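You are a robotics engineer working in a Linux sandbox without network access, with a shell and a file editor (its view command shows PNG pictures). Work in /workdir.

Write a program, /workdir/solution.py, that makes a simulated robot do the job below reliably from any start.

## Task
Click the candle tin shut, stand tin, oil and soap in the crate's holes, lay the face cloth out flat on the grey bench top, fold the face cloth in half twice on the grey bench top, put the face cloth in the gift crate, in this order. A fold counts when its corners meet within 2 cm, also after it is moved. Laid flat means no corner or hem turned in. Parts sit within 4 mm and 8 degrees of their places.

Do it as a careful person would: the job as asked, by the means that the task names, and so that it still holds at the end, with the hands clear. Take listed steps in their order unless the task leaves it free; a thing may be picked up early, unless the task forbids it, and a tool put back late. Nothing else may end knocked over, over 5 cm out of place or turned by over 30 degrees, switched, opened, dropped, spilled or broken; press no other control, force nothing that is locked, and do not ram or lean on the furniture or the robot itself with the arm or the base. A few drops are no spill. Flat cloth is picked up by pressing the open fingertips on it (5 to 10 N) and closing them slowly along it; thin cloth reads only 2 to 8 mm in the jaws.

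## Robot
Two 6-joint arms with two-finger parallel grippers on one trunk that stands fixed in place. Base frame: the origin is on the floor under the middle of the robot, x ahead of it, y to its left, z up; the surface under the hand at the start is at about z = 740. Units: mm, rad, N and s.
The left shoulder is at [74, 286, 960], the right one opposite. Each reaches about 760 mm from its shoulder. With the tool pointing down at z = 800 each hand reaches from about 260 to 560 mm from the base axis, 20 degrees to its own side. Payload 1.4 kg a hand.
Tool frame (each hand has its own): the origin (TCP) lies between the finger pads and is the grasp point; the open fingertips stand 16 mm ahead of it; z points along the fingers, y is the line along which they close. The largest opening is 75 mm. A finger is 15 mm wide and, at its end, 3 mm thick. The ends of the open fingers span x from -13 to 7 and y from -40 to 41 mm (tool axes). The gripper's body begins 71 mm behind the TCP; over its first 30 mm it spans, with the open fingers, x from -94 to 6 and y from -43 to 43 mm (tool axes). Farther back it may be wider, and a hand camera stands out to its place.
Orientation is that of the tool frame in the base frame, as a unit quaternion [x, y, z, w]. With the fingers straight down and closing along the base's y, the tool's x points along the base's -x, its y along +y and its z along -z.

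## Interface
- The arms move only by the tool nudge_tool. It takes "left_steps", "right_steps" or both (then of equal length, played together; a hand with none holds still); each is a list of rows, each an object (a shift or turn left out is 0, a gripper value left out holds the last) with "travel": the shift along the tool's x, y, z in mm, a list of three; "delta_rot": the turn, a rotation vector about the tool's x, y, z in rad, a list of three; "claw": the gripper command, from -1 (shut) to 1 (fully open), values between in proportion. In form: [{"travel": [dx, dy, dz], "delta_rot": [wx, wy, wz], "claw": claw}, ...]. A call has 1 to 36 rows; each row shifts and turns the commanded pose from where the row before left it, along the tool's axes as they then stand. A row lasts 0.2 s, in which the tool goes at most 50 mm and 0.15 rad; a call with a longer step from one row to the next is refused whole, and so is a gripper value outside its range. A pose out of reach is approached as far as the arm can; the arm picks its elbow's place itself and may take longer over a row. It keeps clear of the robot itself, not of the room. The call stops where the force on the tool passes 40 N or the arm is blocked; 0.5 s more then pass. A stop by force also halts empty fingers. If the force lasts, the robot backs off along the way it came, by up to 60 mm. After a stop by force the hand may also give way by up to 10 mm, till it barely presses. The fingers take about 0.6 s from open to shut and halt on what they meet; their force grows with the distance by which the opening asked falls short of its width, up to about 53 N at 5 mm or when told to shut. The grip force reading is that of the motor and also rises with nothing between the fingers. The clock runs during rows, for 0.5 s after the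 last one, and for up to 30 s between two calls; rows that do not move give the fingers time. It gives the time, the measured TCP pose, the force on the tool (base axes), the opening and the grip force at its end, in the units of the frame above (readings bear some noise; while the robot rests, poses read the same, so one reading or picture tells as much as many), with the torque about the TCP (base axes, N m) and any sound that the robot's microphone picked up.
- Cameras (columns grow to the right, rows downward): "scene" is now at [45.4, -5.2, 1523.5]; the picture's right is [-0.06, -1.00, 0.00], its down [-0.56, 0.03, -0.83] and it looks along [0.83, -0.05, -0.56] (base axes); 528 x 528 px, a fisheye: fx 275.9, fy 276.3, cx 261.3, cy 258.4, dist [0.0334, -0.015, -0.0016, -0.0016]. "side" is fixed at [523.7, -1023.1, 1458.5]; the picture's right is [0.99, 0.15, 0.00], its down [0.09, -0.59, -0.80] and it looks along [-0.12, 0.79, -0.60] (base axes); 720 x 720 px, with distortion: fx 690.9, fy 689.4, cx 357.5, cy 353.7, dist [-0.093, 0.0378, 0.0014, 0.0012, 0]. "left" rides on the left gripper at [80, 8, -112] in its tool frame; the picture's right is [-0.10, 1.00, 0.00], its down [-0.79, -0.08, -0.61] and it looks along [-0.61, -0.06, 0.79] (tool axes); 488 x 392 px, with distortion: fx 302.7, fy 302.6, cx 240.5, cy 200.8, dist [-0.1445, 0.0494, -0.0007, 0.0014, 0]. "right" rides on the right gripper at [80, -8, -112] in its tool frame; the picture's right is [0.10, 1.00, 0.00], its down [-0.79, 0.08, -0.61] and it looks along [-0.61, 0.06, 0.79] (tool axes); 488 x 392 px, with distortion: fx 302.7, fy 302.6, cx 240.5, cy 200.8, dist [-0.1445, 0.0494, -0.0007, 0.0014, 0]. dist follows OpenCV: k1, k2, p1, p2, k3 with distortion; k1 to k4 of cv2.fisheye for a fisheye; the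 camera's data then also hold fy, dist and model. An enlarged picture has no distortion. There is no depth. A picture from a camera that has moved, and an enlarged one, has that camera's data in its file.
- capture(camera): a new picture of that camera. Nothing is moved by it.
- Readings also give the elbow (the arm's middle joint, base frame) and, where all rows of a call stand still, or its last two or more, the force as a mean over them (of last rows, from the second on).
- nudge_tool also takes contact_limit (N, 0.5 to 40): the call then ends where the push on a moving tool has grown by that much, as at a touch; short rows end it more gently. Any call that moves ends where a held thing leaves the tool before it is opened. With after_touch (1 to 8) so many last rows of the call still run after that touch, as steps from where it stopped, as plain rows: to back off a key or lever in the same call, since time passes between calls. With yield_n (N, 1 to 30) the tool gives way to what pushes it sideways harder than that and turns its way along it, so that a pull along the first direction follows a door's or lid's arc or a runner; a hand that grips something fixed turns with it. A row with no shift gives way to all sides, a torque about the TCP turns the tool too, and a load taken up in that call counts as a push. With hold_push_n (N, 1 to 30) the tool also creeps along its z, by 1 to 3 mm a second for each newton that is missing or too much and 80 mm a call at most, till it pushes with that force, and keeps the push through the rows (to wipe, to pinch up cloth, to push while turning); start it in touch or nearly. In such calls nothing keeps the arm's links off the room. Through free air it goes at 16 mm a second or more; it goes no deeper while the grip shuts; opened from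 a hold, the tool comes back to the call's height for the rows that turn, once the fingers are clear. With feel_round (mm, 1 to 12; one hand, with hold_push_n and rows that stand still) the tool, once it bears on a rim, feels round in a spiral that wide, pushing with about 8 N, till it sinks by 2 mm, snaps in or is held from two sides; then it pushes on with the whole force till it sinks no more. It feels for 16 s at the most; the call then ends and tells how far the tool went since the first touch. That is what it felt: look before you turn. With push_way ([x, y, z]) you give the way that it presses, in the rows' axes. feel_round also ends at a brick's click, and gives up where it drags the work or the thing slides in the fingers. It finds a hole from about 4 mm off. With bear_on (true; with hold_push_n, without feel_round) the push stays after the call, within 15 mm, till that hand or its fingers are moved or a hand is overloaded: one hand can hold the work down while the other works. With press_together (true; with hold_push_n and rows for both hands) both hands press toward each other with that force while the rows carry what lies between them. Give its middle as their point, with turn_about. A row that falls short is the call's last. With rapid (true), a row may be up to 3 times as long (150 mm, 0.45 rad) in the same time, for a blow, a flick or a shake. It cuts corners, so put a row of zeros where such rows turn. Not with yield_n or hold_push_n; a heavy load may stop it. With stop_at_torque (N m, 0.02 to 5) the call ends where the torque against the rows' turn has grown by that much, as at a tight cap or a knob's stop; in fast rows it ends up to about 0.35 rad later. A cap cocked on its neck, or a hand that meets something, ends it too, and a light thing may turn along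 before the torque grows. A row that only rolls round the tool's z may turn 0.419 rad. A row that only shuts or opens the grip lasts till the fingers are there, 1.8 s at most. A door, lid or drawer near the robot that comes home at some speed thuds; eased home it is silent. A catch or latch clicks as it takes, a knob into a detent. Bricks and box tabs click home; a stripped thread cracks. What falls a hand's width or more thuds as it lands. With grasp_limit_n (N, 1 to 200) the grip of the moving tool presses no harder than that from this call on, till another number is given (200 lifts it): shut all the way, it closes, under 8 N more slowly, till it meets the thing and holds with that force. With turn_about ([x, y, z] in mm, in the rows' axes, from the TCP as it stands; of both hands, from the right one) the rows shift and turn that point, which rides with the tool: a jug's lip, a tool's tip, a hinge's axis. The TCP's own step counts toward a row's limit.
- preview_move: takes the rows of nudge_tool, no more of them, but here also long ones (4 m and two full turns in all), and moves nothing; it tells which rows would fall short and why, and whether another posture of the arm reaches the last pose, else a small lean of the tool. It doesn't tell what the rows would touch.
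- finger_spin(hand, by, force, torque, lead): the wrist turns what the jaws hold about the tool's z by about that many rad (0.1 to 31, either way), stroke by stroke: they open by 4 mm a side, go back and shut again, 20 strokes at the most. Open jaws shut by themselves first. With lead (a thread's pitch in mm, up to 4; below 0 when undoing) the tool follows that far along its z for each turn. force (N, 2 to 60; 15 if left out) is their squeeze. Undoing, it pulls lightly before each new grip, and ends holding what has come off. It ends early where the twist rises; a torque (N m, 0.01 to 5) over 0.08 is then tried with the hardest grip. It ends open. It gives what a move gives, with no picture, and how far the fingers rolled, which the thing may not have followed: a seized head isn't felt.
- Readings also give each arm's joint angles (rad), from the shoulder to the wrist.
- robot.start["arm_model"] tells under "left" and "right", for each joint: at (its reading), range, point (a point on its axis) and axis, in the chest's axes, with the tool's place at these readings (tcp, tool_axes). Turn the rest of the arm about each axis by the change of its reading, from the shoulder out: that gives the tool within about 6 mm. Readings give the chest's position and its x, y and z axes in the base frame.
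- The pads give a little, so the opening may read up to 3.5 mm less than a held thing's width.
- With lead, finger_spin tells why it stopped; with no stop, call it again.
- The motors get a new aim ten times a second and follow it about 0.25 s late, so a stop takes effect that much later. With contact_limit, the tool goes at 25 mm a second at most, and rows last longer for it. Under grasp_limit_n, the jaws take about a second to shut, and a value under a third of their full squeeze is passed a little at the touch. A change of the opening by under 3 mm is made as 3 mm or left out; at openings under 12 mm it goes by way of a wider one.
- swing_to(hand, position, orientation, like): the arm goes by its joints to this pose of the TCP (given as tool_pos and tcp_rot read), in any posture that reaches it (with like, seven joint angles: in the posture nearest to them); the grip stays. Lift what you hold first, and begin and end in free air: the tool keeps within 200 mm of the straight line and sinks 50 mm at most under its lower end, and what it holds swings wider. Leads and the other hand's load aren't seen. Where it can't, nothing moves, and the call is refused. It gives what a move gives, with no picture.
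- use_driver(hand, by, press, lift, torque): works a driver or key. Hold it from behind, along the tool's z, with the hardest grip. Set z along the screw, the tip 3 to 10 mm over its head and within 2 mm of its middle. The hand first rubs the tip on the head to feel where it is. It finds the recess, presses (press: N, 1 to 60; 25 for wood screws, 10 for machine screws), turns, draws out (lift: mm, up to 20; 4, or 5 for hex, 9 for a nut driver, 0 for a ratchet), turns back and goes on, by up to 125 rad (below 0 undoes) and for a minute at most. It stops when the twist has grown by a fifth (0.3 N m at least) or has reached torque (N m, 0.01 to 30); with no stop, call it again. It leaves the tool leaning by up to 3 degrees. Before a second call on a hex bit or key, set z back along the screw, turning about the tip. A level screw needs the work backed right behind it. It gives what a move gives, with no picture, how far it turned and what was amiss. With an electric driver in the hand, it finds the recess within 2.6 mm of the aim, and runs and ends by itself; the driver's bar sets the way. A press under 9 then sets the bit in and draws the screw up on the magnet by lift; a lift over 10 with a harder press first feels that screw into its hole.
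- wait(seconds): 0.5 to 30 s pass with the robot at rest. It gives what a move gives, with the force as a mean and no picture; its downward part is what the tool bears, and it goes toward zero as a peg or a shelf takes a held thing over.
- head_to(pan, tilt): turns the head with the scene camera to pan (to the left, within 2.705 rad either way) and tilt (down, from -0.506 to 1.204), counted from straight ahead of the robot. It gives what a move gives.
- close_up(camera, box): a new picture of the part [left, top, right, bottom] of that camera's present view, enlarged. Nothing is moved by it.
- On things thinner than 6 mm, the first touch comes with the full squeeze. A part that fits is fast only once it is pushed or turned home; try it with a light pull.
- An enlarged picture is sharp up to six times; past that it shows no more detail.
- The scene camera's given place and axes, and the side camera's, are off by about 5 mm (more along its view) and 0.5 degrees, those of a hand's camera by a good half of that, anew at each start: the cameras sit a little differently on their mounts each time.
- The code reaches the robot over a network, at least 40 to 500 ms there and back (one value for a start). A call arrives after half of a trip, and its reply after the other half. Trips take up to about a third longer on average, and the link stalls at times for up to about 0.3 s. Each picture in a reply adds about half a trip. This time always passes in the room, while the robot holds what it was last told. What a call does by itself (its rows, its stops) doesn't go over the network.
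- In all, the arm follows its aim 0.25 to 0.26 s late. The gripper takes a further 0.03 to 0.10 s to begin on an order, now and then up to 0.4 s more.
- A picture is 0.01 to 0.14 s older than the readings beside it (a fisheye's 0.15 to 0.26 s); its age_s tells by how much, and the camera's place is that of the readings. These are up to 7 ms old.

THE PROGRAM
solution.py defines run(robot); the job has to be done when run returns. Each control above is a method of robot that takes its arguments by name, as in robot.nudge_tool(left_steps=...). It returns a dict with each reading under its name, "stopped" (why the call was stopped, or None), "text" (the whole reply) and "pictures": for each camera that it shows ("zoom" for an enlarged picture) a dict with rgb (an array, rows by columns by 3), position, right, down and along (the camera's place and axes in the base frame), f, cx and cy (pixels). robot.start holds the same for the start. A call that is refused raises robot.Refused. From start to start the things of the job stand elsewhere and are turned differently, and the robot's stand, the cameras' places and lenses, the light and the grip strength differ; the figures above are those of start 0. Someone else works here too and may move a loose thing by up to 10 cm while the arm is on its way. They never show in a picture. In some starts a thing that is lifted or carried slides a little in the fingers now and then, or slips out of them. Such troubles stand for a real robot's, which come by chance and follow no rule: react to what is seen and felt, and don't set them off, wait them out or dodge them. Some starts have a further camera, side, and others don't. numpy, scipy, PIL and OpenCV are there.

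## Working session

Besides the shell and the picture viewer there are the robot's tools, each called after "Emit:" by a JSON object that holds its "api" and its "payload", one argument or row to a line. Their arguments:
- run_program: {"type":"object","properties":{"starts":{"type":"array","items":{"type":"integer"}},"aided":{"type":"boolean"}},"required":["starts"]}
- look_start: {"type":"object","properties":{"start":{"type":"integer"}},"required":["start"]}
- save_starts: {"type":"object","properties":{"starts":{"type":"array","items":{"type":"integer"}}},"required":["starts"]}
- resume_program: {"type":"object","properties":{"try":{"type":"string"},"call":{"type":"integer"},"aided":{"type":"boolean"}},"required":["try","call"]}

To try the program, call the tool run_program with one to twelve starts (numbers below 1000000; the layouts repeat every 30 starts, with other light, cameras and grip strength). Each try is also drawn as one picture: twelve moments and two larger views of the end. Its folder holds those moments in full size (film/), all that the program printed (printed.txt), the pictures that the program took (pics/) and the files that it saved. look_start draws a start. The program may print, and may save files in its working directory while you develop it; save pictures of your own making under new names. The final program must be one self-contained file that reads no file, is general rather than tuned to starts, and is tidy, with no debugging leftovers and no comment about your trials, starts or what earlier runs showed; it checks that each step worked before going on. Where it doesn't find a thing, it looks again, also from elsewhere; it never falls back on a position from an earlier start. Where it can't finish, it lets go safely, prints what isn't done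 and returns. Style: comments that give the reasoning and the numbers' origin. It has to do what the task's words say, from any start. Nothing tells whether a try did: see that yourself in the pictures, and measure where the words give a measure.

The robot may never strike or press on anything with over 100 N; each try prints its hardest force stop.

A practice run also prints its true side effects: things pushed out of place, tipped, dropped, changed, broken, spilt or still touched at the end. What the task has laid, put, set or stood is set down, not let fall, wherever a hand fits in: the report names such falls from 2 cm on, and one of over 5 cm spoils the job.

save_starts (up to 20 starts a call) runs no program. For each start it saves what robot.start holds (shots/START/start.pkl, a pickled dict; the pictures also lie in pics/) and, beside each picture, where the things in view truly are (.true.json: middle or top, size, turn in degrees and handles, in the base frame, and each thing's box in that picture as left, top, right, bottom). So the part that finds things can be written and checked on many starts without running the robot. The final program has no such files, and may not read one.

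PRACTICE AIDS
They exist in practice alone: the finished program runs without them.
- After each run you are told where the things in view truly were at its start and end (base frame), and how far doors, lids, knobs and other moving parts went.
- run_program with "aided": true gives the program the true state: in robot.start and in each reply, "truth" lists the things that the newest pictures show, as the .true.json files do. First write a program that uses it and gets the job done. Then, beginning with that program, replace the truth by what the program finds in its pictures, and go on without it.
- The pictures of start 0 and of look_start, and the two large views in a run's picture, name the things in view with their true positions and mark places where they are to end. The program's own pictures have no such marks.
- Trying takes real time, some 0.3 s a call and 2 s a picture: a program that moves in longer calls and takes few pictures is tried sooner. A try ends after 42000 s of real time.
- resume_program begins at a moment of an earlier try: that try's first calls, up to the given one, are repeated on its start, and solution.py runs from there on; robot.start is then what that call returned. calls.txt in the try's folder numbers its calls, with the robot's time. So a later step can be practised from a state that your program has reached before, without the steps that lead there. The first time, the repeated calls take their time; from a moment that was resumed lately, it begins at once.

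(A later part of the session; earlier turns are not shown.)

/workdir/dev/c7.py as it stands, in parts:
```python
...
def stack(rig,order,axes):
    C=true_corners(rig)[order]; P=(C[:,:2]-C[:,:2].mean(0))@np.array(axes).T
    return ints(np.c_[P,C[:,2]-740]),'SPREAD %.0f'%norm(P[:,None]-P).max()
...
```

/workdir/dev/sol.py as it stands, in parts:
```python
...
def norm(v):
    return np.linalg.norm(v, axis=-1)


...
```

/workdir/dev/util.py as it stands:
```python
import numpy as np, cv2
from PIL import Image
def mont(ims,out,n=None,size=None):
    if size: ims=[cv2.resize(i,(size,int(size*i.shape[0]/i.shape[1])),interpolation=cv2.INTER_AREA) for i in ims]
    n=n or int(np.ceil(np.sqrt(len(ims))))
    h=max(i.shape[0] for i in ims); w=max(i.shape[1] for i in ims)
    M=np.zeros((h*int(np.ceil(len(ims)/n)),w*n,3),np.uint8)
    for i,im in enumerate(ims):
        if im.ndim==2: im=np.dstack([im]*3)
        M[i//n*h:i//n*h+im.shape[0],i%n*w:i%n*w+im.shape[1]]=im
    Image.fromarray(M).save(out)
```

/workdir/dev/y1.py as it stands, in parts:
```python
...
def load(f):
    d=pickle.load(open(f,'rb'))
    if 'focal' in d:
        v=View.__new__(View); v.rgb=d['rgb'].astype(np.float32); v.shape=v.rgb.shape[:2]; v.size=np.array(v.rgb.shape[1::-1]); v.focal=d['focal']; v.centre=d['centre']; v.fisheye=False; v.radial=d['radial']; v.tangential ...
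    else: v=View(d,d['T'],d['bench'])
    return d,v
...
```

```bash
cd /workdir; python3 - <<'E'
import pickle,glob
fs=sorted(glob.glob('runs/033_start36/dbg/*cloth.pkl'))
for f in fs[-6:]:
    d=pickle.load(open(f,'rb')); print(f, d['truth'])
E
sed -n '/def hand_spheres/,/^def link_spheres/p' src/10*; cat dev/dm.py; ls runs/033_start36/dbg | tr '\n' ' '
```

```text
runs/033_start36/dbg/040_cloth.pkl {'name': 'face cloth', 'centre': [446.0, 201.0, 747.0], 'corners': [[500.0, 44.0, 743.0], [544.0, 338.0, 749.0], [398.0, 358.0, 743.0], [354.0, 65.0, 743.0]], 'top_z': 761.0, 'own_corners': [[526.0, 331.0, 760.0], [491.0, 49.0, 755.0], [500.0, 44.0, 743.0], [544.0, 338.0, 749.0]], 'lies_open': 0.53}
runs/033_start36/dbg/042_cloth.pkl {'name': 'face cloth', 'centre': [434.0, 150.0, 753.0], 'corners': [[498.0, 62.0, 743.0], [526.0, 208.0, 763.0], [381.0, 227.0, 744.0], [352.0, 85.0, 743.0]], 'top_z': 782.0, 'own_corners': [[481.0, 69.0, 755.0], [490.0, 67.0, 751.0], [498.0, 62.0, 743.0], [418.0, 166.0, 771.0]], 'lies_open': 0.27}
runs/033_start36/dbg/043_cloth.pkl {'name': 'face cloth', 'centre': [434.0, 150.0, 753.0], 'corners': [[498.0, 62.0, 743.0], [526.0, 208.0, 763.0], [381.0, 227.0, 744.0], [352.0, 85.0, 743.0]], 'top_z': 782.0, 'own_corners': [[481.0, 69.0, 755.0], [490.0, 67.0, 751.0], [498.0, 62.0, 743.0], [418.0, 166.0, 771.0]], 'lies_open': 0.27}
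runs/033_start36/dbg/044_cloth.pkl {'name': 'face cloth', 'centre': [339.0, 221.0, 755.0], 'corners': [[445.0, 123.0, 751.0], [486.0, 192.0, 743.0], [245.0, 325.0, 771.0], [220.0, 257.0, 760.0]], 'top_z': 784.0, 'own_corners': [[257.0, 247.0, 743.0], [446.0, 215.0, 743.0], [367.0, 153.0, 743.0], [288.0, 243.0, 775.0]], 'lies_open': 0.39}
runs/033_start36/dbg/045_cloth.pkl {'name': 'face cloth', 'centre': [492.0, 173.0, 748.0], 'corners': [[561.0, 21.0, 757.0], [564.0, 312.0, 760.0], [422.0, 339.0, 743.0], [343.0, 53.0, 747.0]], 'top_z': 782.0, 'own_corners': [[493.0, 263.0, 747.0], [503.0, 18.0, 743.0], [343.0, 53.0, 747.0], [422.0, 339.0, 743.0]], 'lies_open': 0.65}
runs/033_start36/dbg/046_cloth.pkl {'name': 'face cloth', 'centre': [404.0, 203.0, 743.0], 'corners': [[522.0, 38.0, 748.0], [569.0, 331.0, 745.0], [281.0, 365.0, 743.0], [237.0, 74.0, 745.0]], 'top_z': 751.0, 'own_corners': [[569.0, 331.0, 745.0], [522.0, 38.0, 748.0], [237.0, 74.0, 745.0], [281.0, 365.0, 743.0]], 'lies_open': 0.99}
def hand_spheres(side, opening):
    """Spheres (x, y, z, radius) that cover the hand, in the tool frame."""
    rows = []
    for z in (14.5, 7, -2, -12, -22, -33, -45, -56):
        back, thick = np.interp(z, FINGER_Z, FINGER_BACK), np.interp(z, FINGER_Z, FINGER_THICK)
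        r = thick / 2
        for x in np.linspace(6 - r, back + r, max(2, int((6 - back) / max(thick, 7)) + 1)):
            rows += [(x, s * (opening / 2 + r), z, r) for s in (-1, 1)]
    rows += [(x, y, -77, 14) for x in (-6, -31, -56, -82) for y in (-31, -10, 10, 31)]
    rows += [(-44, 0, z, 31) for z in (-105, -135, -165)] + [(-80, 0, -98, 18)]
    rows += [(x, 6 * side, -119, 8) for x in (0, 20, 40, 60)] + [(84, 8 * side, -118, 19)]
    return np.array(rows)


def hand_hulls(opening):
    """The corners of convex pieces that cover the hand, in the tool frame."""
    hulls = [[(x, y, z) for x in (6, -94) for y in (-45, 45) for z in (-68, -101)]]
    for side in (-1, 1):
        slices = [[(x, side * (opening / 2 + y), z) for x in (6, back) for y in (0, thick)]
                  for z, back, thick in zip(FINGER_Z, FINGER_BACK, FINGER_THICK)]
        hulls += [a + b for a, b in zip(slices, slices[1:])]
    return np.array(hulls, float)


def moved_spheres(T, spheres):
    centres = apply(T, spheres[:, :3])
    return np.concatenate([centres, np.broadcast_to(spheres[:, 3:], centres.shape[:-1] + (1,))], -1)


def link_spheres(side, T):
# montage of debug pictures: dm.py run_dir [pattern] [first:last] [cols] [size]
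import sys,glob; sys.path.insert(0,'/workdir/dev')
from util import *
a=sys.argv[1:]; pat=a[1] if len(a)>1 else ''
F=[f for d in a[0].split(',') for f in sorted(glob.glob(f'/workdir/runs/{d}/dbg/*.jpg')) if any(p in f.split('/')[-1] for p in pat.split(','))]
if len(a)>2: F=eval('F[%s]'%a[2]) if ':' in a[2] else [F[int(i)] for i in a[2].split(',')]
n=int(a[3]) if len(a)>3 else 4; size=int(a[4]) if len(a)>4 else 1560//n
print([f.split('/')[-1][:-4] for f in F])
mont([cv2.imread(f)[...,::-1] for f in F],'/workdir/dev/m1.png',n,size)
001_bench.jpg 002_crate.jpg 003_crate.jpg 004_crate.jpg 005_crate.jpg 006_crate.jpg 007_crate.jpg 008_crate.jpg 009_crate.jpg 010_crate.jpg 011_crate.jpg 012_crate.jpg 013_crate.jpg 014_bench.jpg 015_cloth.jpg 015_cloth.pkl 016_cloth.jpg 016_cloth.pkl 017_cloth.jpg 017_cloth.pkl 018_cloth.jpg 018_cloth.pkl 019_cloth.jpg 019_cloth.pkl 020_f1_hand.jpg 020_f1_hand.pkl 021_f1_hand.jpg 021_f1_hand.pkl 022_f1_down.jpg 022_f1_down.pkl 023_f1_down.jpg 023_f1_down.pkl 024_cloth.jpg 024_cloth.pkl 025_f2_head.jpg 025_f2_head.pkl 026_cloth.jpg 026_cloth.pkl 027_q_down.jpg 027_q_down.pkl 028_st_hung.jpg 028_st_hung.pkl 029_s_side.jpg 030_st_laid.jpg 030_st_laid.pkl 031_cloth.jpg 031_cloth.pkl 032_q_down.jpg 032_q_down.pkl 033_cloth.jpg 033_cloth.pkl 034_cloth.jpg 034_cloth.pkl 035_cloth.jpg 035_cloth.pkl 036_f1_hand.jpg 036_f1_hand.pkl 037_f1_hand.jpg 037_f1_hand.pkl 038_f1_down.jpg 038_f1_down.pkl 039_f1_down.jpg 039_f1_down.pkl 040_cloth.jpg 040_cloth.pkl 041_f2_head.jpg 041_f2_head.pkl 042_cloth.jpg 042_cloth.pkl 043_cloth.jpg 043_cloth.pkl 044_cloth.jpg 044_cloth.pkl 045_cloth.jpg 045_cloth.pkl 046_cloth.jpg 046_cloth.pkl 
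```

```bash
cd /workdir; python3 dev/dm.py '033_*' s_side,st_laid 0:20 5; grep -h -E "VAR3|T st" runs/033_start{35,36,47,67,70}/log.txt | cut -c1-200
```

```text
['031_s_side', '032_st_laid', '028_s_side', '029_st_laid', '033_s_side', '034_st_laid', '029_s_side', '030_st_laid', '041_s_side', '042_st_laid', '027_s_side', '028_st_laid', '043_s_side', '044_st_laid', '040_s_side', '041_st_laid', '027_s_side', '028_st_laid', '028_s_side', '029_st_laid']
 269.3 VAR3 {'axis': 0, 'inset': 35.0, 'press': 0, 'offset': 56.0} bay 0 along -45
 269.3   T st before [29.9] [[-60, 13, -7], [-57, 22, 1], [-48, 13, 4], [-47, -7, 6]] [[564, 31, 228]]
 277.7   T st down [74.7] [[-60, 13, -7], [-57, 22, 1], [-48, 13, 4], [-47, -7, 6]] [[1, 0, 18]]
 289.8   T st pinched [13.9] [[-45, -3, -9], [-41, 3, 2], [-33, -2, 4], [-31, -24, 18]] [[1, -3, -2]]
 294.2   T st hung [12.9] [[27, -7, 165], [25, 5, 176], [32, -1, 190], [36, -20, 211]] [[65, 1, 194]]
 299.2   T st laid [12.9] [[-23, 0, 2], [-39, 4, 10], [-33, -5, 18], [-29, -26, 38]] [[1, 1, 21]]
 310.1   T st after [60.0] [[-22, 2, 2], [-54, 5, 9], [-45, -1, 21], [-44, -23, 43]] RES [[-32, 3], [-23, -2], [-22, -25]] SPREAD 33
 316.2 VAR3 {'axis': 0, 'inset': 35.0, 'press': 3.0, 'offset': 68.0} bay 0 along -45
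 316.2   T st before [60.0] [[-33, 31, -10], [-62, 44, -3], [-56, 37, 9], [-61, 15, 31]] [[596, -211, 234]]
 324.4   T st down [75.0] [[-33, 31, -10], [-67, 46, -4], [-59, 38, -1], [-65, 16, 18]] [[-2, 1, 17]]
 330.9   T st pinched [20.0] [[-17, 6, -11], [-50, 21, -4], [-42, 12, -2], [-41, -17, 1]] [[-6, 0, -2]]
 335.6   T st hung [19.2] [[58, -1, 163], [35, 0, 150], [32, 7, 172], [29, -19, 192]] [[62, -1, 193]]
 340.0   T st laid [19.2] [[3, -1, 2], [-18, 27, 3], [-30, 12, 8], [-32, -15, 23]] [[3, 2, 23]]
 344.9   T st opened [72.6] [[18, -3, -10], [-6, 43, -9], [-26, 31, -9], [-37, 3, 6]] [[15, 2, 0]]
 354.6   T st after [72.7] [[8, -8, 3], [-20, 46, 3], [-41, 34, 3], [-47, 14, 11]] RES [[-28, 55], [-49, 43], [-55, 23]] SPREAD 65
 282.5 VAR3 {'axis': 0, 'inset': 72.0, 'press': 0, 'offset': 56.0} bay 0 along -45
 282.5   T st before [30.2] [[-88, -12, -8], [-84, 0, 0], [-77, 5, 5], [-81, -22, 4]] [[-52, -41, 94]]
 287.9   T st down [74.9] [[-88, -12, -8], [-84, 0, 0], [-77, 5, 5], [-81, -22, 4]] [[-1, 0, 19]]
 295.4   T st pinched [15.1] [[-71, -5, -9], [-61, 3, -1], [-53, 5, 4], [-71, -13, 17]] [[2, 1, -1]]
 299.1   T st hung [14.8] [[6, -26, 151], [6, -4, 167], [11, -4, 178], [-4, -23, 199]] [[65, -1, 189]]
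 302.5   T st laid [14.8] [[-65, -4, 3], [-61, -1, 10], [-56, -4, 16], [-72, -25, 32]] [[-1, -2, 22]]
 311.5   T st after [59.8] [[-69, 11, 3], [-70, 12, 9], [-67, 9, 15], [-80, -23, 16]] RES [[0, 1], [3, -2], [-11, -33]] SPREAD 36
 230.5 VAR3 {'axis': 0, 'inset': 72.0, 'press': 3.0, 'offset': 68.0} bay 0 along -45
 230.5   T st before [29.5] [[-105, -8, -9], [-103, -9, 2], [-91, -2, 3], [-91, -5, 11]] [[-107, -49, 92]]
 236.6   T st down [74.5] [[-105, -8, -9], [-103, -9, 2], [-91, -2, 3], [-91, -5, 11]] [[1, 1, 19]]
 244.2   T st pinched [16.2] [[-95, -14, -9], [-89, -18, 2], [-77, -14, 4], [-74, -16, 9]] [[3, 3, -2]]
 248.5   T st hung [15.5] [[5, -58, 127], [-8, -45, 152], [-4, -29, 171], [-4, -29, 187]] [[66, -3, 191]]
 252.8   T st laid [15.5] [[-21, -53, 2], [-42, -43, 3], [-71, -20, 9], [-69, -26, 21]] [[4, 1, 22]]
 261.8   T st opened [74.9] [[-76, 14, -10], [-114, 39, -9], [-152, 68, -9], [-151, 59, -6]] [[-76, 85, 4]]
 271.1   T st after [74.9] [[-8, -67, 3], [-43, -38, 3], [-80, -5, 3], [-80, -13, 4]] RES [[-35, 29], [-72, 62], [-72, 54]] SPREAD 95
 478.9 VAR3 {'axis': 1, 'inset': 72.0, 'press': 3.0, 'offset': 68.0} bay 5 along 45
 478.9   T st before [43.6] [[-101, -5, -9], [-103, -1, 2], [-95, 0, 6], [-87, -6, 11]] [[-189, 674, 233]]
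 486.9   T st down [74.9] [[-101, -5, -9], [-103, -1, 2], [-95, 0, 6], [-87, -6, 11]] [[-2, 2, 20]]
 492.5   T st pinched [14.4] [[-83, -8, -8], [-85, -5, -1], [-78, -6, 4], [-67, -24, 11]] [[2, -12, 4]]
 501.0   T st hung [13.7] [[2, 36, 140], [-4, 42, 158], [-2, 38, 171], [10, 26, 173]] [[62, 16, 192]]
 504.8   T st laid [13.7] [[-37, 8, 7], [-62, 11, 3], [-59, 10, 12], [-50, -4, 15]] [[5, -9, 27]]
 509.5   T st opened [73.8] [[-543, 277, -3], [-563, 294, -4], [-573, 296, 0], [-578, 283, 5]] [[-529, 237, 14]]
 518.4   T st after [73.8] [[-38, 7, 3], [-65, 7, 3], [-75, -4, 8], [-68, -13, 11]] RES [[-27, -1], [-37, -11], [-30, -20]] SPREAD 38
 234.3 VAR3 {'axis': 1, 'inset': 72.0, 'press': 3.0, 'offset': 56.0} bay 0 along 45
 234.3   T st before [30.1] [[-89, 7, -9], [-89, 14, -2], [-87, 16, 3], [-80, 7, 8]] [[538, 65, 234]]
 242.1   T st down [74.9] [[-89, 7, -9], [-89, 14, -2], [-87, 16, 3], [-80, 7, 8]] [[-1, 0, 17]]
 248.8   T st pinched [15.0] [[-80, 3, -9], [-78, 7, -1], [-75, 8, 5], [-61, -3, 7]] [[-1, -3, -2]]
 252.5   T st hung [14.4] [[9, 30, 138], [5, 27, 157], [1, 28, 172], [12, 17, 183]] [[66, -1, 192]]
 255.8   T st laid [14.4] [[-72, 5, 3], [-71, 14, 9], [-71, 20, 14], [-57, 6, 18]] [[0, 1, 21]]
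 264.3   T st opened [73.9] [[-138, 70, -9], [-136, 77, -3], [-140, 79, 4], [-136, 65, 5]] [[-64, 61, 1]]
 274.3   T st after [73.9] [[-77, 9, 3], [-73, 16, 9], [-79, 17, 16], [-74, 3, 18]] RES [[4, 7], [-3, 9], [3, -5]] SPREAD 15
 279.4 VAR3 {'axis': 1, 'inset': 72.0, 'press': 0, 'offset': 56.0} bay 0 along 45
 279.4   T st before [73.9] [[-86, 6, -9], [-82, 13, -3], [-88, 15, 4], [-83, 1, 6]] [[-73, -33, 99]]
 286.9   T st down [73.9] [[-86, 6, -9], [-82, 13, -3], [-88, 15, 4], [-83, 1, 6]] [[0, 0, 18]]
 293.4   T st pinched [17.6] [[-67, 11, -9], [-66, 18, -3], [-72, 15, 4], [-61, -3, 2]] [[2, -4, 0]]
 297.3   T st hung [16.6] [[8, 34, 154], [0, 33, 174], [-7, 33, 180], [5, 19, 178]] [[63, 0, 193]]
 300.4   T st laid [16.6] [[-55, 29, 3], [-58, 21, 6], [-67, 19, 11], [-55, 9, 8]] [[3, -1, 20]]
 315.9   T st after [60.2] [[-57, 28, 3], [-61, 18, 5], [-73, 15, 9], [-67, 8, 12]] RES [[-4, -9], [-15, -13], [-10, -20]] SPREAD 22
 321.2 VAR3 {'axis': 1, 'inset': 35.0, 'press': 3.0, 'offset': 56.0} bay 5 along 45
 321.2   T st before [74.9] [[-46, -7, -9], [-49, -17, -7], [-60, -21, -3], [-54, -28, 0]] [[-257, 517, 233]]
 328.0   T st down [74.9] [[-45, -5, -9], [-50, -16, -10], [-62, -25, -6], [-58, -35, -1]] [[1, -1, 17]]
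 334.6   T st pinched [19.2] [[-30, 21, -8], [-33, 17, -9], [-29, -12, -10], [-38, -16, -5]] [[-1, 1, 0]]
 341.2   T st hung [18.9] [[39, 20, 181], [37, 15, 181], [38, -9, 169], [34, -13, 172]] [[64, 1, 190]]
 344.3   T st laid [18.9] [[-22, 20, 10], [-24, 15, 10], [-22, -12, 3], [-27, -17, 6]] [[3, 3, 19]]
 349.1   T st opened [74.9] [[-429, 140, -4], [-433, 133, -4], [-448, 105, -4], [-455, 95, -4]] [[-412, 117, 5]]
 358.1   T st after [74.9] [[-18, 23, 3], [-22, 15, 3], [-35, -14, 3], [-41, -25, 3]] RES [[-4, -8], [-17, -37], [-22, -48]] SPREAD 53
 203.6 VAR3 {'axis': 0, 'inset': 35.0, 'press': 3.0, 'offset': 56.0} bay 0 along -45
 203.6   T st before [30.2] [[-59, 17, -9], [-63, 11, -3], [-58, 27, 2], [-59, 13, 10]] [[-70, -32, 96]]
 208.9   T st down [74.8] [[-59, 17, -9], [-63, 11, -3], [-58, 27, 2], [-59, 13, 10]] [[-3, 0, 20]]
 216.8   T st pinched [16.1] [[-48, 3, -9], [-52, -4, -3], [-45, 9, 2], [-44, 0, 3]] [[-6, -1, -1]]
 220.6   T st hung [15.6] [[35, -7, 158], [23, -4, 172], [30, 7, 173], [27, 0, 190]] [[64, 1, 194]]
 223.9   T st laid [15.6] [[-33, -4, 3], [-41, -8, 9], [-34, 3, 13], [-35, -6, 20]] [[2, -4, 22]]
 232.7   T st opened [74.5] [[-81, 86, -10], [-88, 83, -2], [-82, 93, 0], [-83, 83, 8]] [[-29, 69, 2]]
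 241.4   T st after [74.7] [[-52, 13, 3], [-59, 9, 9], [-51, 19, 16], [-54, 7, 21]] RES [[-8, -4], [0, 6], [-2, -6]] SPREAD 13
 246.8 VAR3 {'axis': 1, 'inset': 35.0, 'press': 0, 'offset': 68.0} bay 0 along 45
 246.8   T st before [74.7] [[-68, -22, -9], [-75, -26, -3], [-68, -15, 4], [-70, -28, 9]] [[-58, -58, 95]]
 254.6   T st down [74.7] [[-68, -22, -9], [-75, -26, -3], [-68, -15, 4], [-70, -28, 9]] [[0, 1, 19]]
 259.8   T st pinched [13.6] [[-54, -9, -9], [-58, -12, -1], [-49, -1, 4], [-44, -8, 11]] [[3, 0, -1]]
 263.6   T st hung [13.4] [[17, 6, 142], [12, 2, 149], [11, 7, 171], [13, -2, 181]] [[60, 1, 190]]
 266.7   T st laid [13.3] [[1, 9, 2], [-15, 15, 2], [-46, -4, 9], [-43, -8, 16]] [[6, -3, 23]]
 277.3   T st after [60.3] [[15, 23, 3], [0, 31, 3], [-53, -13, 3], [-54, -24, 7]] RES [[-15, 7], [-68, -36], [-69, -47]] SPREAD 84
```

View /workdir/dev/m1.png

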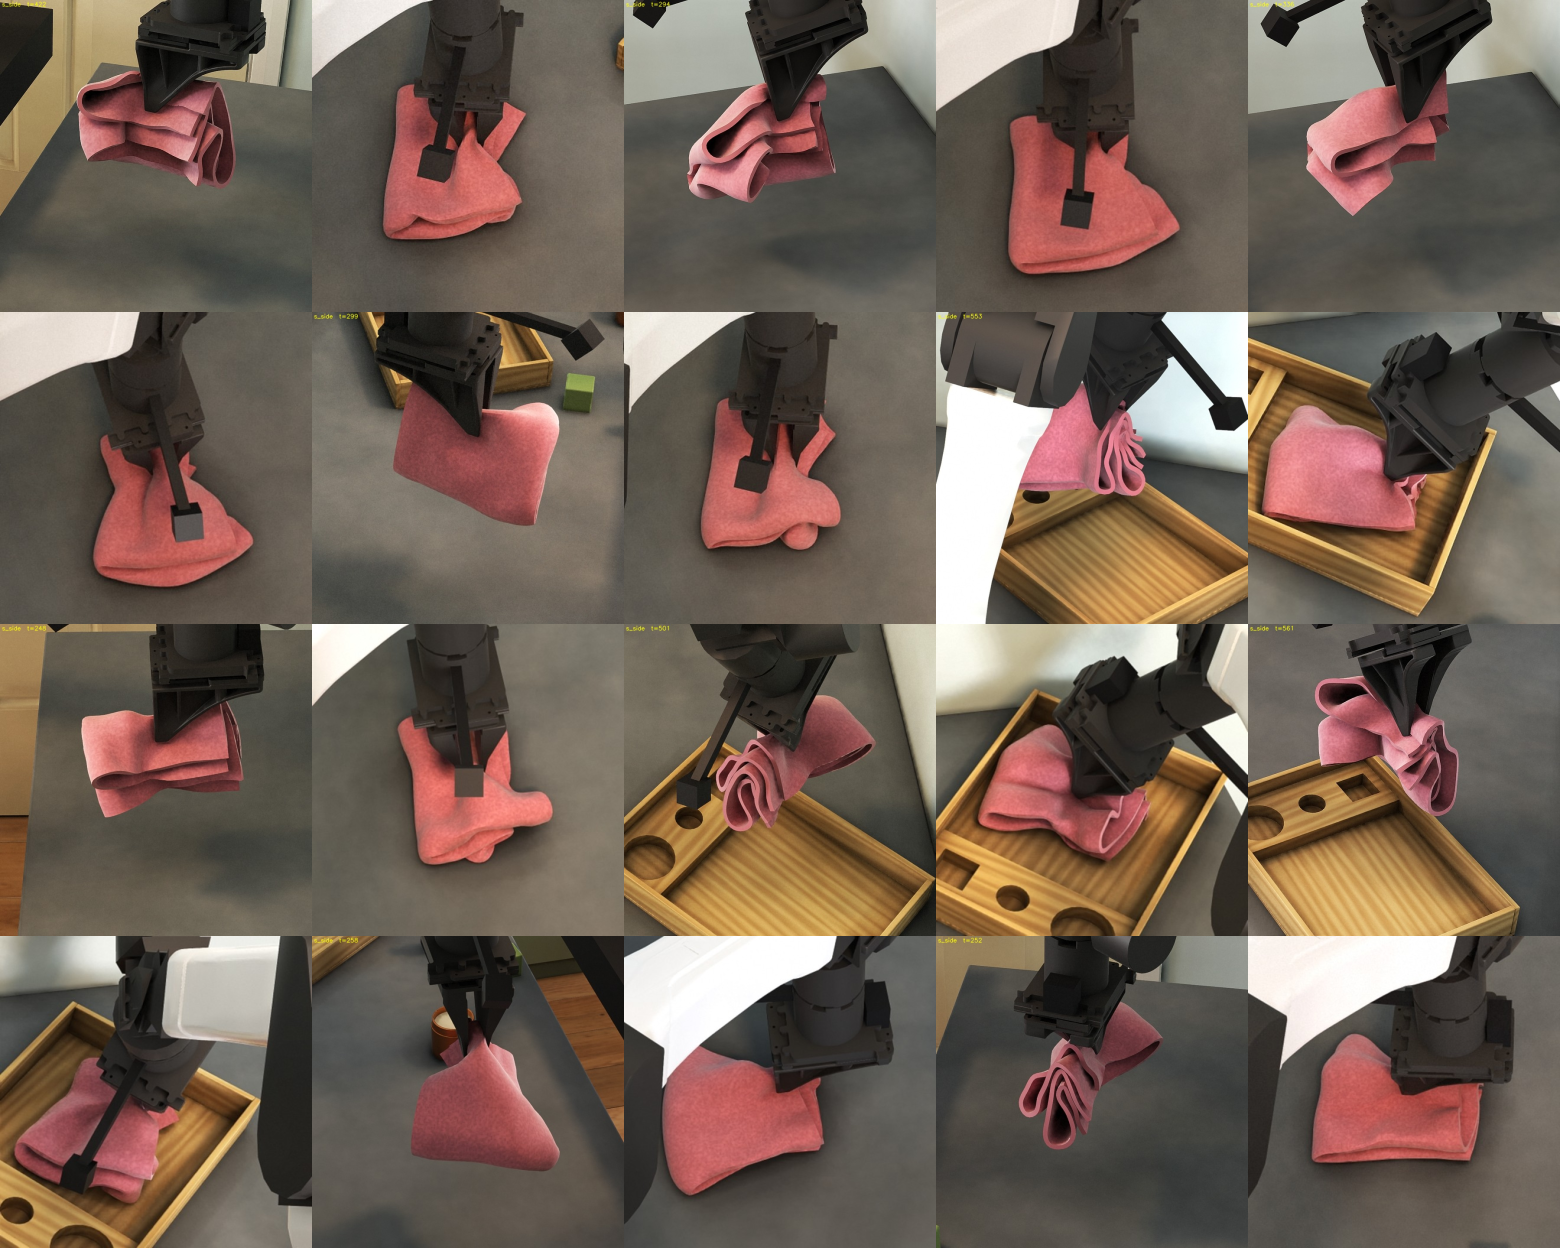

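```bash
cd /workdir; awk '{print}' runs/033_start70/calls.txt | cut -c1-110 | sed -n 28,75p
```

```text
28 34.8 s capture
29 35.0 s close_up
30 37.9 s nudge_tool
31 38.0 s capture
32 38.2 s close_up
33 40.4 s nudge_tool
34 40.5 s capture
35 40.7 s close_up
36 43.1 s nudge_tool
37 43.1 s capture
38 43.3 s close_up
39 47.0 s nudge_tool
40 47.1 s capture
41 48.5 s wait
42 50.0 s wait
43 50.1 s capture
44 50.3 s close_up
45 56.1 s nudge_tool
46 57.7 s nudge_tool
47 62.1 s nudge_tool
48 63.7 s nudge_tool
49 71.5 s nudge_tool
50 78.1 s nudge_tool
51 81.7 s nudge_tool
52 88.0 s nudge_tool
53 89.0 s wait
54 89.1 s capture
55 89.3 s close_up
56 94.3 s nudge_tool
57 95.9 s nudge_tool
58 104.1 s nudge_tool
59 105.7 s nudge_tool
60 113.6 s nudge_tool
61 115.8 s nudge_tool
62 119.1 s nudge_tool
63 124.4 s nudge_tool
64 125.5 s wait
65 125.5 s capture
66 125.7 s close_up
67 126.9 s wait
68 132.2 s nudge_tool
69 133.8 s nudge_tool
70 141.4 s nudge_tool
71 142.4 s nudge_tool
72 143.9 s nudge_tool
73 145.6 s nudge_tool
74 148.0 s nudge_tool
75 148.1 s capture
```

```bash
cd /workdir; cat > dev/mc.py <<'E'
import numpy as np
r=np.random.default_rng(0); n=200000
def P(se,su,sw,gate=99,stow=0,inner=9.6,sR=3):
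    c=r.normal(0,se*.7,n); eR=c+r.normal(0,se*.7,n); eL=c+r.normal(0,se*.7,n)
    ok=(abs(eR+r.normal(0,3,n))<gate)&(abs(eL+r.normal(0,3,n))<gate)
    a=np.c_[r.normal(sR,3.7,n),eR]; b=np.c_[r.normal(inner,4.5,n),eL+r.normal(0,3,n)]
    p=np.c_[r.normal(0,su,n),r.normal(0,sw,n)]
    C=np.stack([-a/2,a/2,p+b/2,p-b/2],1)
    s=lambda C:np.linalg.norm(C[:,:,None]-C[:,None],axis=-1).max((1,2))
    s1=s(C); s2=s(C+r.normal(0,stow,C.shape))
    return '%.2f bench %.2f both %.2f'%(ok.mean(),(s1[ok]<20).mean(),((s1<20)&(s2<20))[ok].mean())
for se in (6,4):
  for su,sw in ((7,5),(6,4.5),(3.5,3)):
    for gate in (99,11):
        print(se,su,sw,gate,P(se,su,sw,gate,3),'|',P(se,su,sw,gate,3,6,6))
E
python3 dev/mc.py; for s in 70 47 67 36 52; do grep -E "CHECKPOINT quarter|f2 after|f1 after|CHECKPOINT half" runs/033_start$s/log.txt | cut -c1-170; echo; done
```

```text
6 7 5 99 1.00 bench 0.84 both 0.66 | 1.00 bench 0.86 both 0.71
6 7 5 11 0.82 bench 0.86 both 0.69 | 0.82 bench 0.89 both 0.74
6 6 4.5 99 1.00 bench 0.89 both 0.72 | 1.00 bench 0.91 both 0.76
6 6 4.5 11 0.82 bench 0.91 both 0.75 | 0.82 bench 0.93 both 0.79
6 3.5 3 99 1.00 bench 0.96 both 0.82 | 1.00 bench 0.98 both 0.87
6 3.5 3 11 0.82 bench 0.97 both 0.85 | 0.82 bench 0.99 both 0.90
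4 7 5 99 1.00 bench 0.87 both 0.71 | 1.00 bench 0.90 both 0.76
4 7 5 11 0.95 bench 0.88 both 0.72 | 0.95 bench 0.90 both 0.76
4 6 4.5 99 1.00 bench 0.92 both 0.77 | 1.00 bench 0.94 both 0.81
4 6 4.5 11 0.95 bench 0.92 both 0.77 | 0.95 bench 0.94 both 0.82
4 3.5 3 99 1.00 bench 0.98 both 0.87 | 1.00 bench 0.99 both 0.92
4 3.5 3 11 0.95 bench 0.98 both 0.87 | 0.95 bench 0.99 both 0.92
 163.6   T f1 after [36.2, 35.8] [[-1, 148, 15], [26, -143, 14], [19, -145, 3], [5, 152, 3]] RES L [-7, -4, 12] R [7, 2, 11]
 165.1 CHECKPOINT half0 call 86
 197.5   T f2 after [30.2] [[-31, 0, 3], [-33, 8, 9], [-26, -8, 14], [-34, 3, 22]] RES [[-2, 8], [6, -8], [-3, 3]] SPREAD 17
 199.1 CHECKPOINT quarter0 call 99
 503.8   T f1 after [35.8, 36.4] [[8, 140, 16], [-2, -152, 18], [3, -150, 3], [11, 145, 6]] RES L [-3, -5, 10] R [-6, -2, 15]
 505.4 CHECKPOINT half1 call 215
 533.1   T f2 after [30.1] [[-27, 4, 3], [-28, 0, 16], [-28, -17, 19], [-186, 51, 3]] RES [[-1, -4], [-1, -21], [-159, 47]] SPREAD 172
 534.7 CHECKPOINT quarter1 call 228

 187.3   T f1 after [36.0, 35.6] [[1, 140, 16], [6, -141, 15], [7, -143, 3], [2, 154, 8]] RES L [-1, -14, 8] R [-1, 2, 12]
 189.7 CHECKPOINT half0 call 89
 223.6   T f2 after [29.5] [[-28, 3, 3], [-31, 2, 14], [-34, -11, 15], [-36, -9, 23]] RES [[-3, -1], [-6, -14], [-8, -13]] SPREAD 16
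 226.0 CHECKPOINT quarter0 call 102
 435.2   T f1 after [36.4, 35.6] [[5, 143, 15], [-2, -151, 15], [1, -146, 4], [3, 149, 6]] RES L [2, -6, 9] R [-3, -5, 11]
 437.6 CHECKPOINT half1 call 178
 471.9   T f2 after [30.2] [[-28, 4, 3], [-24, 2, 14], [-29, -4, 18], [-39, -5, 23]] RES [[4, -2], [-1, -8], [-11, -9]] SPREAD 17
 474.2 CHECKPOINT quarter1 call 191

 194.3   T f1 after [36.2, 35.8] [[-7, 131, 16], [-18, -159, 13], [-13, -153, 4], [-5, 144, 9]] RES L [-1, -12, 7] R [-5, -6, 9]
 195.9 CHECKPOINT half0 call 95
 228.1   T f2 after [30.1] [[-23, 2, 3], [-18, -2, 10], [-18, -5, 15], [-30, -5, 20]] RES [[5, -4], [4, -7], [-7, -6]] SPREAD 12
 229.8 CHECKPOINT quarter0 call 108
 549.5   T f1 after [35.5, 35.8] [[0, 130, 18], [-6, -163, 8], [5, -154, 6], [9, 142, 3]] RES L [-9, -12, 15] R [-11, -9, 2]
 551.1 CHECKPOINT half1 call 225

 235.4   T f1 after [35.9, 35.6] [[-7, 134, 13], [-7, -160, 20], [6, -152, 4], [4, 140, 4]] RES L [-11, -6, 9] R [-14, -8, 16]
 237.0 CHECKPOINT half0 call 105
 276.5   T f2 after [30.2] [[-25, -4, 4], [-20, -15, 12], [-21, -24, 17], [-38, -2, 16]] RES [[5, -11], [4, -20], [-13, 3]] SPREAD 28
 278.1 CHECKPOINT quarter0 call 122
 441.5   T f1 after [36.4, 35.9] [[-22, 131, 20], [-9, -153, 15], [1, -156, 3], [-6, 141, 9]] RES L [-17, -10, 11] R [-10, 3, 12]
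 443.0 CHECKPOINT half1 call 185
 475.4   T f2 after [29.6] [[-14, -4, 3], [-18, -13, 11], [-18, -22, 15], [-105, -98, 31]] RES [[-4, -9], [-5, -18], [-92, -94]] SPREAD 131
 476.9 CHECKPOINT quarter1 call 198

 180.9   T f1 after [36.2, 36.5] [[-5, 142, 11], [-3, -146, 14], [3, -148, 3], [0, 149, 5]] RES L [-6, -7, 6] R [-6, 3, 11]
 183.0 CHECKPOINT half0 call 84
 221.4   T f2 after [29.8] [[-27, 5, 3], [-30, 0, 12], [-35, -8, 16], [-45, -2, 21]] RES [[-3, -5], [-7, -13], [-18, -7]] SPREAD 19
 223.6 CHECKPOINT quarter0 call 97
 565.6   T f1 after [36.2, 35.8] [[-4, 133, 14], [-27, -158, 13], [-26, -154, 4], [-3, 140, 4]] RES L [-1, -7, 10] R [-1, -4, 9]
 567.9 CHECKPOINT half1 call 207
```

```bash
cd /workdir; for s in 70 67 47 52; do ls runs/033_start$s/dbg | grep -c s_side; done; cat dev/build.py dev/dry.py dev/lg.sh; grep -E "VAR3|carry" runs/033_start70/log.txt | sed -n 1,8p | cut -c1-220; tail -5 runs/033_start70/calls.txt; sed -n '/^def tool(/,/^def /p' src/10*
```

```text
2
3
2
1
import sys,glob,re
final='--final' in sys.argv
src=''.join(open(f).read() for f in sorted(glob.glob('/workdir/src/*.py')))
if final:
    src=''.join(l for l in src.splitlines(True) if not l.rstrip().endswith('#D'))
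else:
    src+='\n'+open('/workdir/dev/debug.py').read()
    for f in sys.argv[1:]:
        if f.endswith('.pkl'): src+='\nSTATE=pickle.loads(%r)\n'%open(f,'rb').read()
        elif not f.startswith('--'): src+='\n'+open(f).read()
if not final and '\ndef run(' in src:
    src+='''
_run = run
def run(robot):
    try: _run(Counted(robot))
    except Timeout: log("TIMEOUT")
    except Exception:
        log(traceback.format_exc()); print('CRASH', ' | '.join(l.strip() for l in traceback.format_exc().splitlines()[-7:] if '~~' not in l and '^^' not in l))
'''
out='/workdir/dev/sol.py' if '--lib' in sys.argv else '/workdir/solution.py'
open(out,'w').write(src.rstrip()+'\n'); compile(src,out,'exec'); print(out,len(src.splitlines()),'lines')
# dry run of solution.py with a kinematic robot: dry.py RUN_DIR CLOTH_PKL_INDEX ; pictures are stubs
import sys,os,glob,pickle,numpy as np
os.makedirs('/tmp/dry',exist_ok=True); os.chdir('/tmp/dry'); open('log.txt','w')
G={'__name__':'x'}; exec(open('/workdir/solution.py').read(),G); globals().update(G)
run_dir='/workdir/runs/'+sys.argv[1]; PS=[pickle.load(open(sorted(glob.glob(run_dir+'/dbg/*cloth.pkl'))[int(k)],'rb')) for k in sys.argv[2].split(',')]; P=PS[0]; DEBUG['dry']=1
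S0=pickle.load(open('/workdir/shots/0/start.pkl','rb'))
for a in STATE['arms']: a['lens']=a.get('lens') or S0['pictures'][a['name']]
class Refused(Exception): pass
class Robot:
    Refused=Refused
    def __init__(s):
        s.T={a['name']:a['read'].copy() for a in STATE['arms']}; s.w={n:75. for n in s.T}; s.t=STATE['time']; s.start=s.reply()
    def reply(s):
        r=dict(time_s=s.t,stopped=None,text='',truth=[P['truth']] if P['truth'] else [])
        for n,T in s.T.items(): r.update({n+'_tool_pos':T[:3,3].tolist(),n+'_tcp_rot':Rotation.from_matrix(T[:3,:3]).as_quat().tolist(),n+'_grip_width':s.w[n],n+'_force':[0,0,0],n+'_finger_force':0})
        return r
    def wait(s,seconds): s.t+=seconds; return s.reply()
    def nudge_tool(s,**kw):
        L=[len(kw[n+'_steps']) for n in s.T if n+'_steps' in kw]; assert len(set(L))==1 and 1<=L[0]<=36,L
        for n in s.T:
            for r in kw.get(n+'_steps',[]):
                d,w=np.array(r.get('travel',(0,0,0)),float),np.array(r.get('delta_rot',(0,0,0)),float)
                assert norm(d)<=50 and norm(w)<=.15,('row',d,w); s.T[n]=s.T[n]@pose(d,rotmat(w))
                if 'claw' in r: assert -1<=r['claw']<=1; s.w[n]=max((r['claw']+1)*37.5,8)
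                q=inverse(1 if n=='left' else -1,s.T[n]); sl=np.minimum(q-JOINT_RANGE[:,0],JOINT_RANGE[:,1]-q).min()
                if sl<-.02: print('  out of reach',n,s.T[n][:3,3],round(sl,2))
        s.t+=L[0]*.2+.9; return s.reply()
view=View(dict(rgb=P['rgb'],f=P['f'],cx=P['cx'],cy=P['cy']),P['T'],P['bench'])
G['Rig'].hand_close_view=lambda s,a,p,h:view; G['Rig'].overview=lambda s:view; G['Rig'].close_view=lambda s,p,h:view; G['Rig'].hand_view=lambda s,a,box=None:view; G['side_shot']=lambda *a:0
look0=look_at_cloth
def look(*a,**k):
    global P,view
    P=PS.pop(0) if PS else P; view=View(dict(rgb=P['rgb'],f=P['f'],cx=P['cx'],cy=P['cy']),P['T'],P['bench']); return look0(*a,**k)
G['look_at_cloth']=look
G['run'](Robot()); print(open('log.txt').read())
# lg.sh RUN [extra grep -v pattern]: the log after the first checkpoint
for d in /workdir/runs/$1_start*; do echo "== $d $(head -c 300 $d/printed.txt)"; awk '/CHECKPOINT/{f=1} f' $d/log.txt | grep -v "stop: stopped in row . (.* hand): the force on the tool changed\| crate \[${2:+\|$2}" | cut -c1-${W:-170}; done
  50.0 carry [('right', [0.0, 0.0])] [ 466.1 -186.2  740. ] [79.8  0. ] -> [340.6 -86.9 740. ] [84.1  0. ] 1.27 rows 71
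  89.0 carry [('right', [-90.0, 0.0]), ('left', [-90.0, 0.0])] [394.8  25.  740. ] [154.9   0. ] -> [565.8 126.6 740. ] [176.6   0. ] 1.87 rows 47
 126.9 carry [('left', [90.0, 0.0]), ('right', [90.0, 0.0])] [317.3 163.  740. ] [-6.8  0. ] -> [465.  126.8 740. ] [-8.1  0. ] 0.00 rows 18
 203.6 VAR3 {'axis': 0, 'inset': 35.0, 'press': 3.0, 'offset': 56.0} bay 0 along -45
 203.6 carry [('left', [-135.0, 14.0])] [502.3  68.1 752. ] [129.3   0. ] -> [463.1  -1.9 740. ] [130.8   0. ] 0.11 rows 24
 246.8 VAR3 {'axis': 1, 'inset': 35.0, 'press': 0, 'offset': 68.0} bay 0 along 45
 246.8 carry [('left', [135.0, 0.0])] [426.9 -10.9 752. ] [129.7   0. ] -> [428.7 -20.4 740. ] [130.8   0. ] 0.05 rows 23
 279.3 carry [('left', [0.0, 0.0])] [379.7  79.6 740. ] [-48.9   0. ] -> [279.3 328.5 740. ] [-54.9   0. ] 0.39 rows 64
227 533.4 s close_up
228 534.7 s wait
229 536.5 s wait
230 536.6 s capture
231 536.8 s close_up
def tool(azimuth, tilt=0.0, lean=0.0):
    """A hand's orientation: fingers down, camera behind and looking towards `azimuth`; then the
    fingertips swung forward by `tilt` (the jaws stay level) and to the left by `lean`."""
    return turn(2, azimuth) @ turn(1, -np.asarray(tilt)) @ turn(0, lean) @ FINGERS_DOWN


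def tool_angles(R):
```

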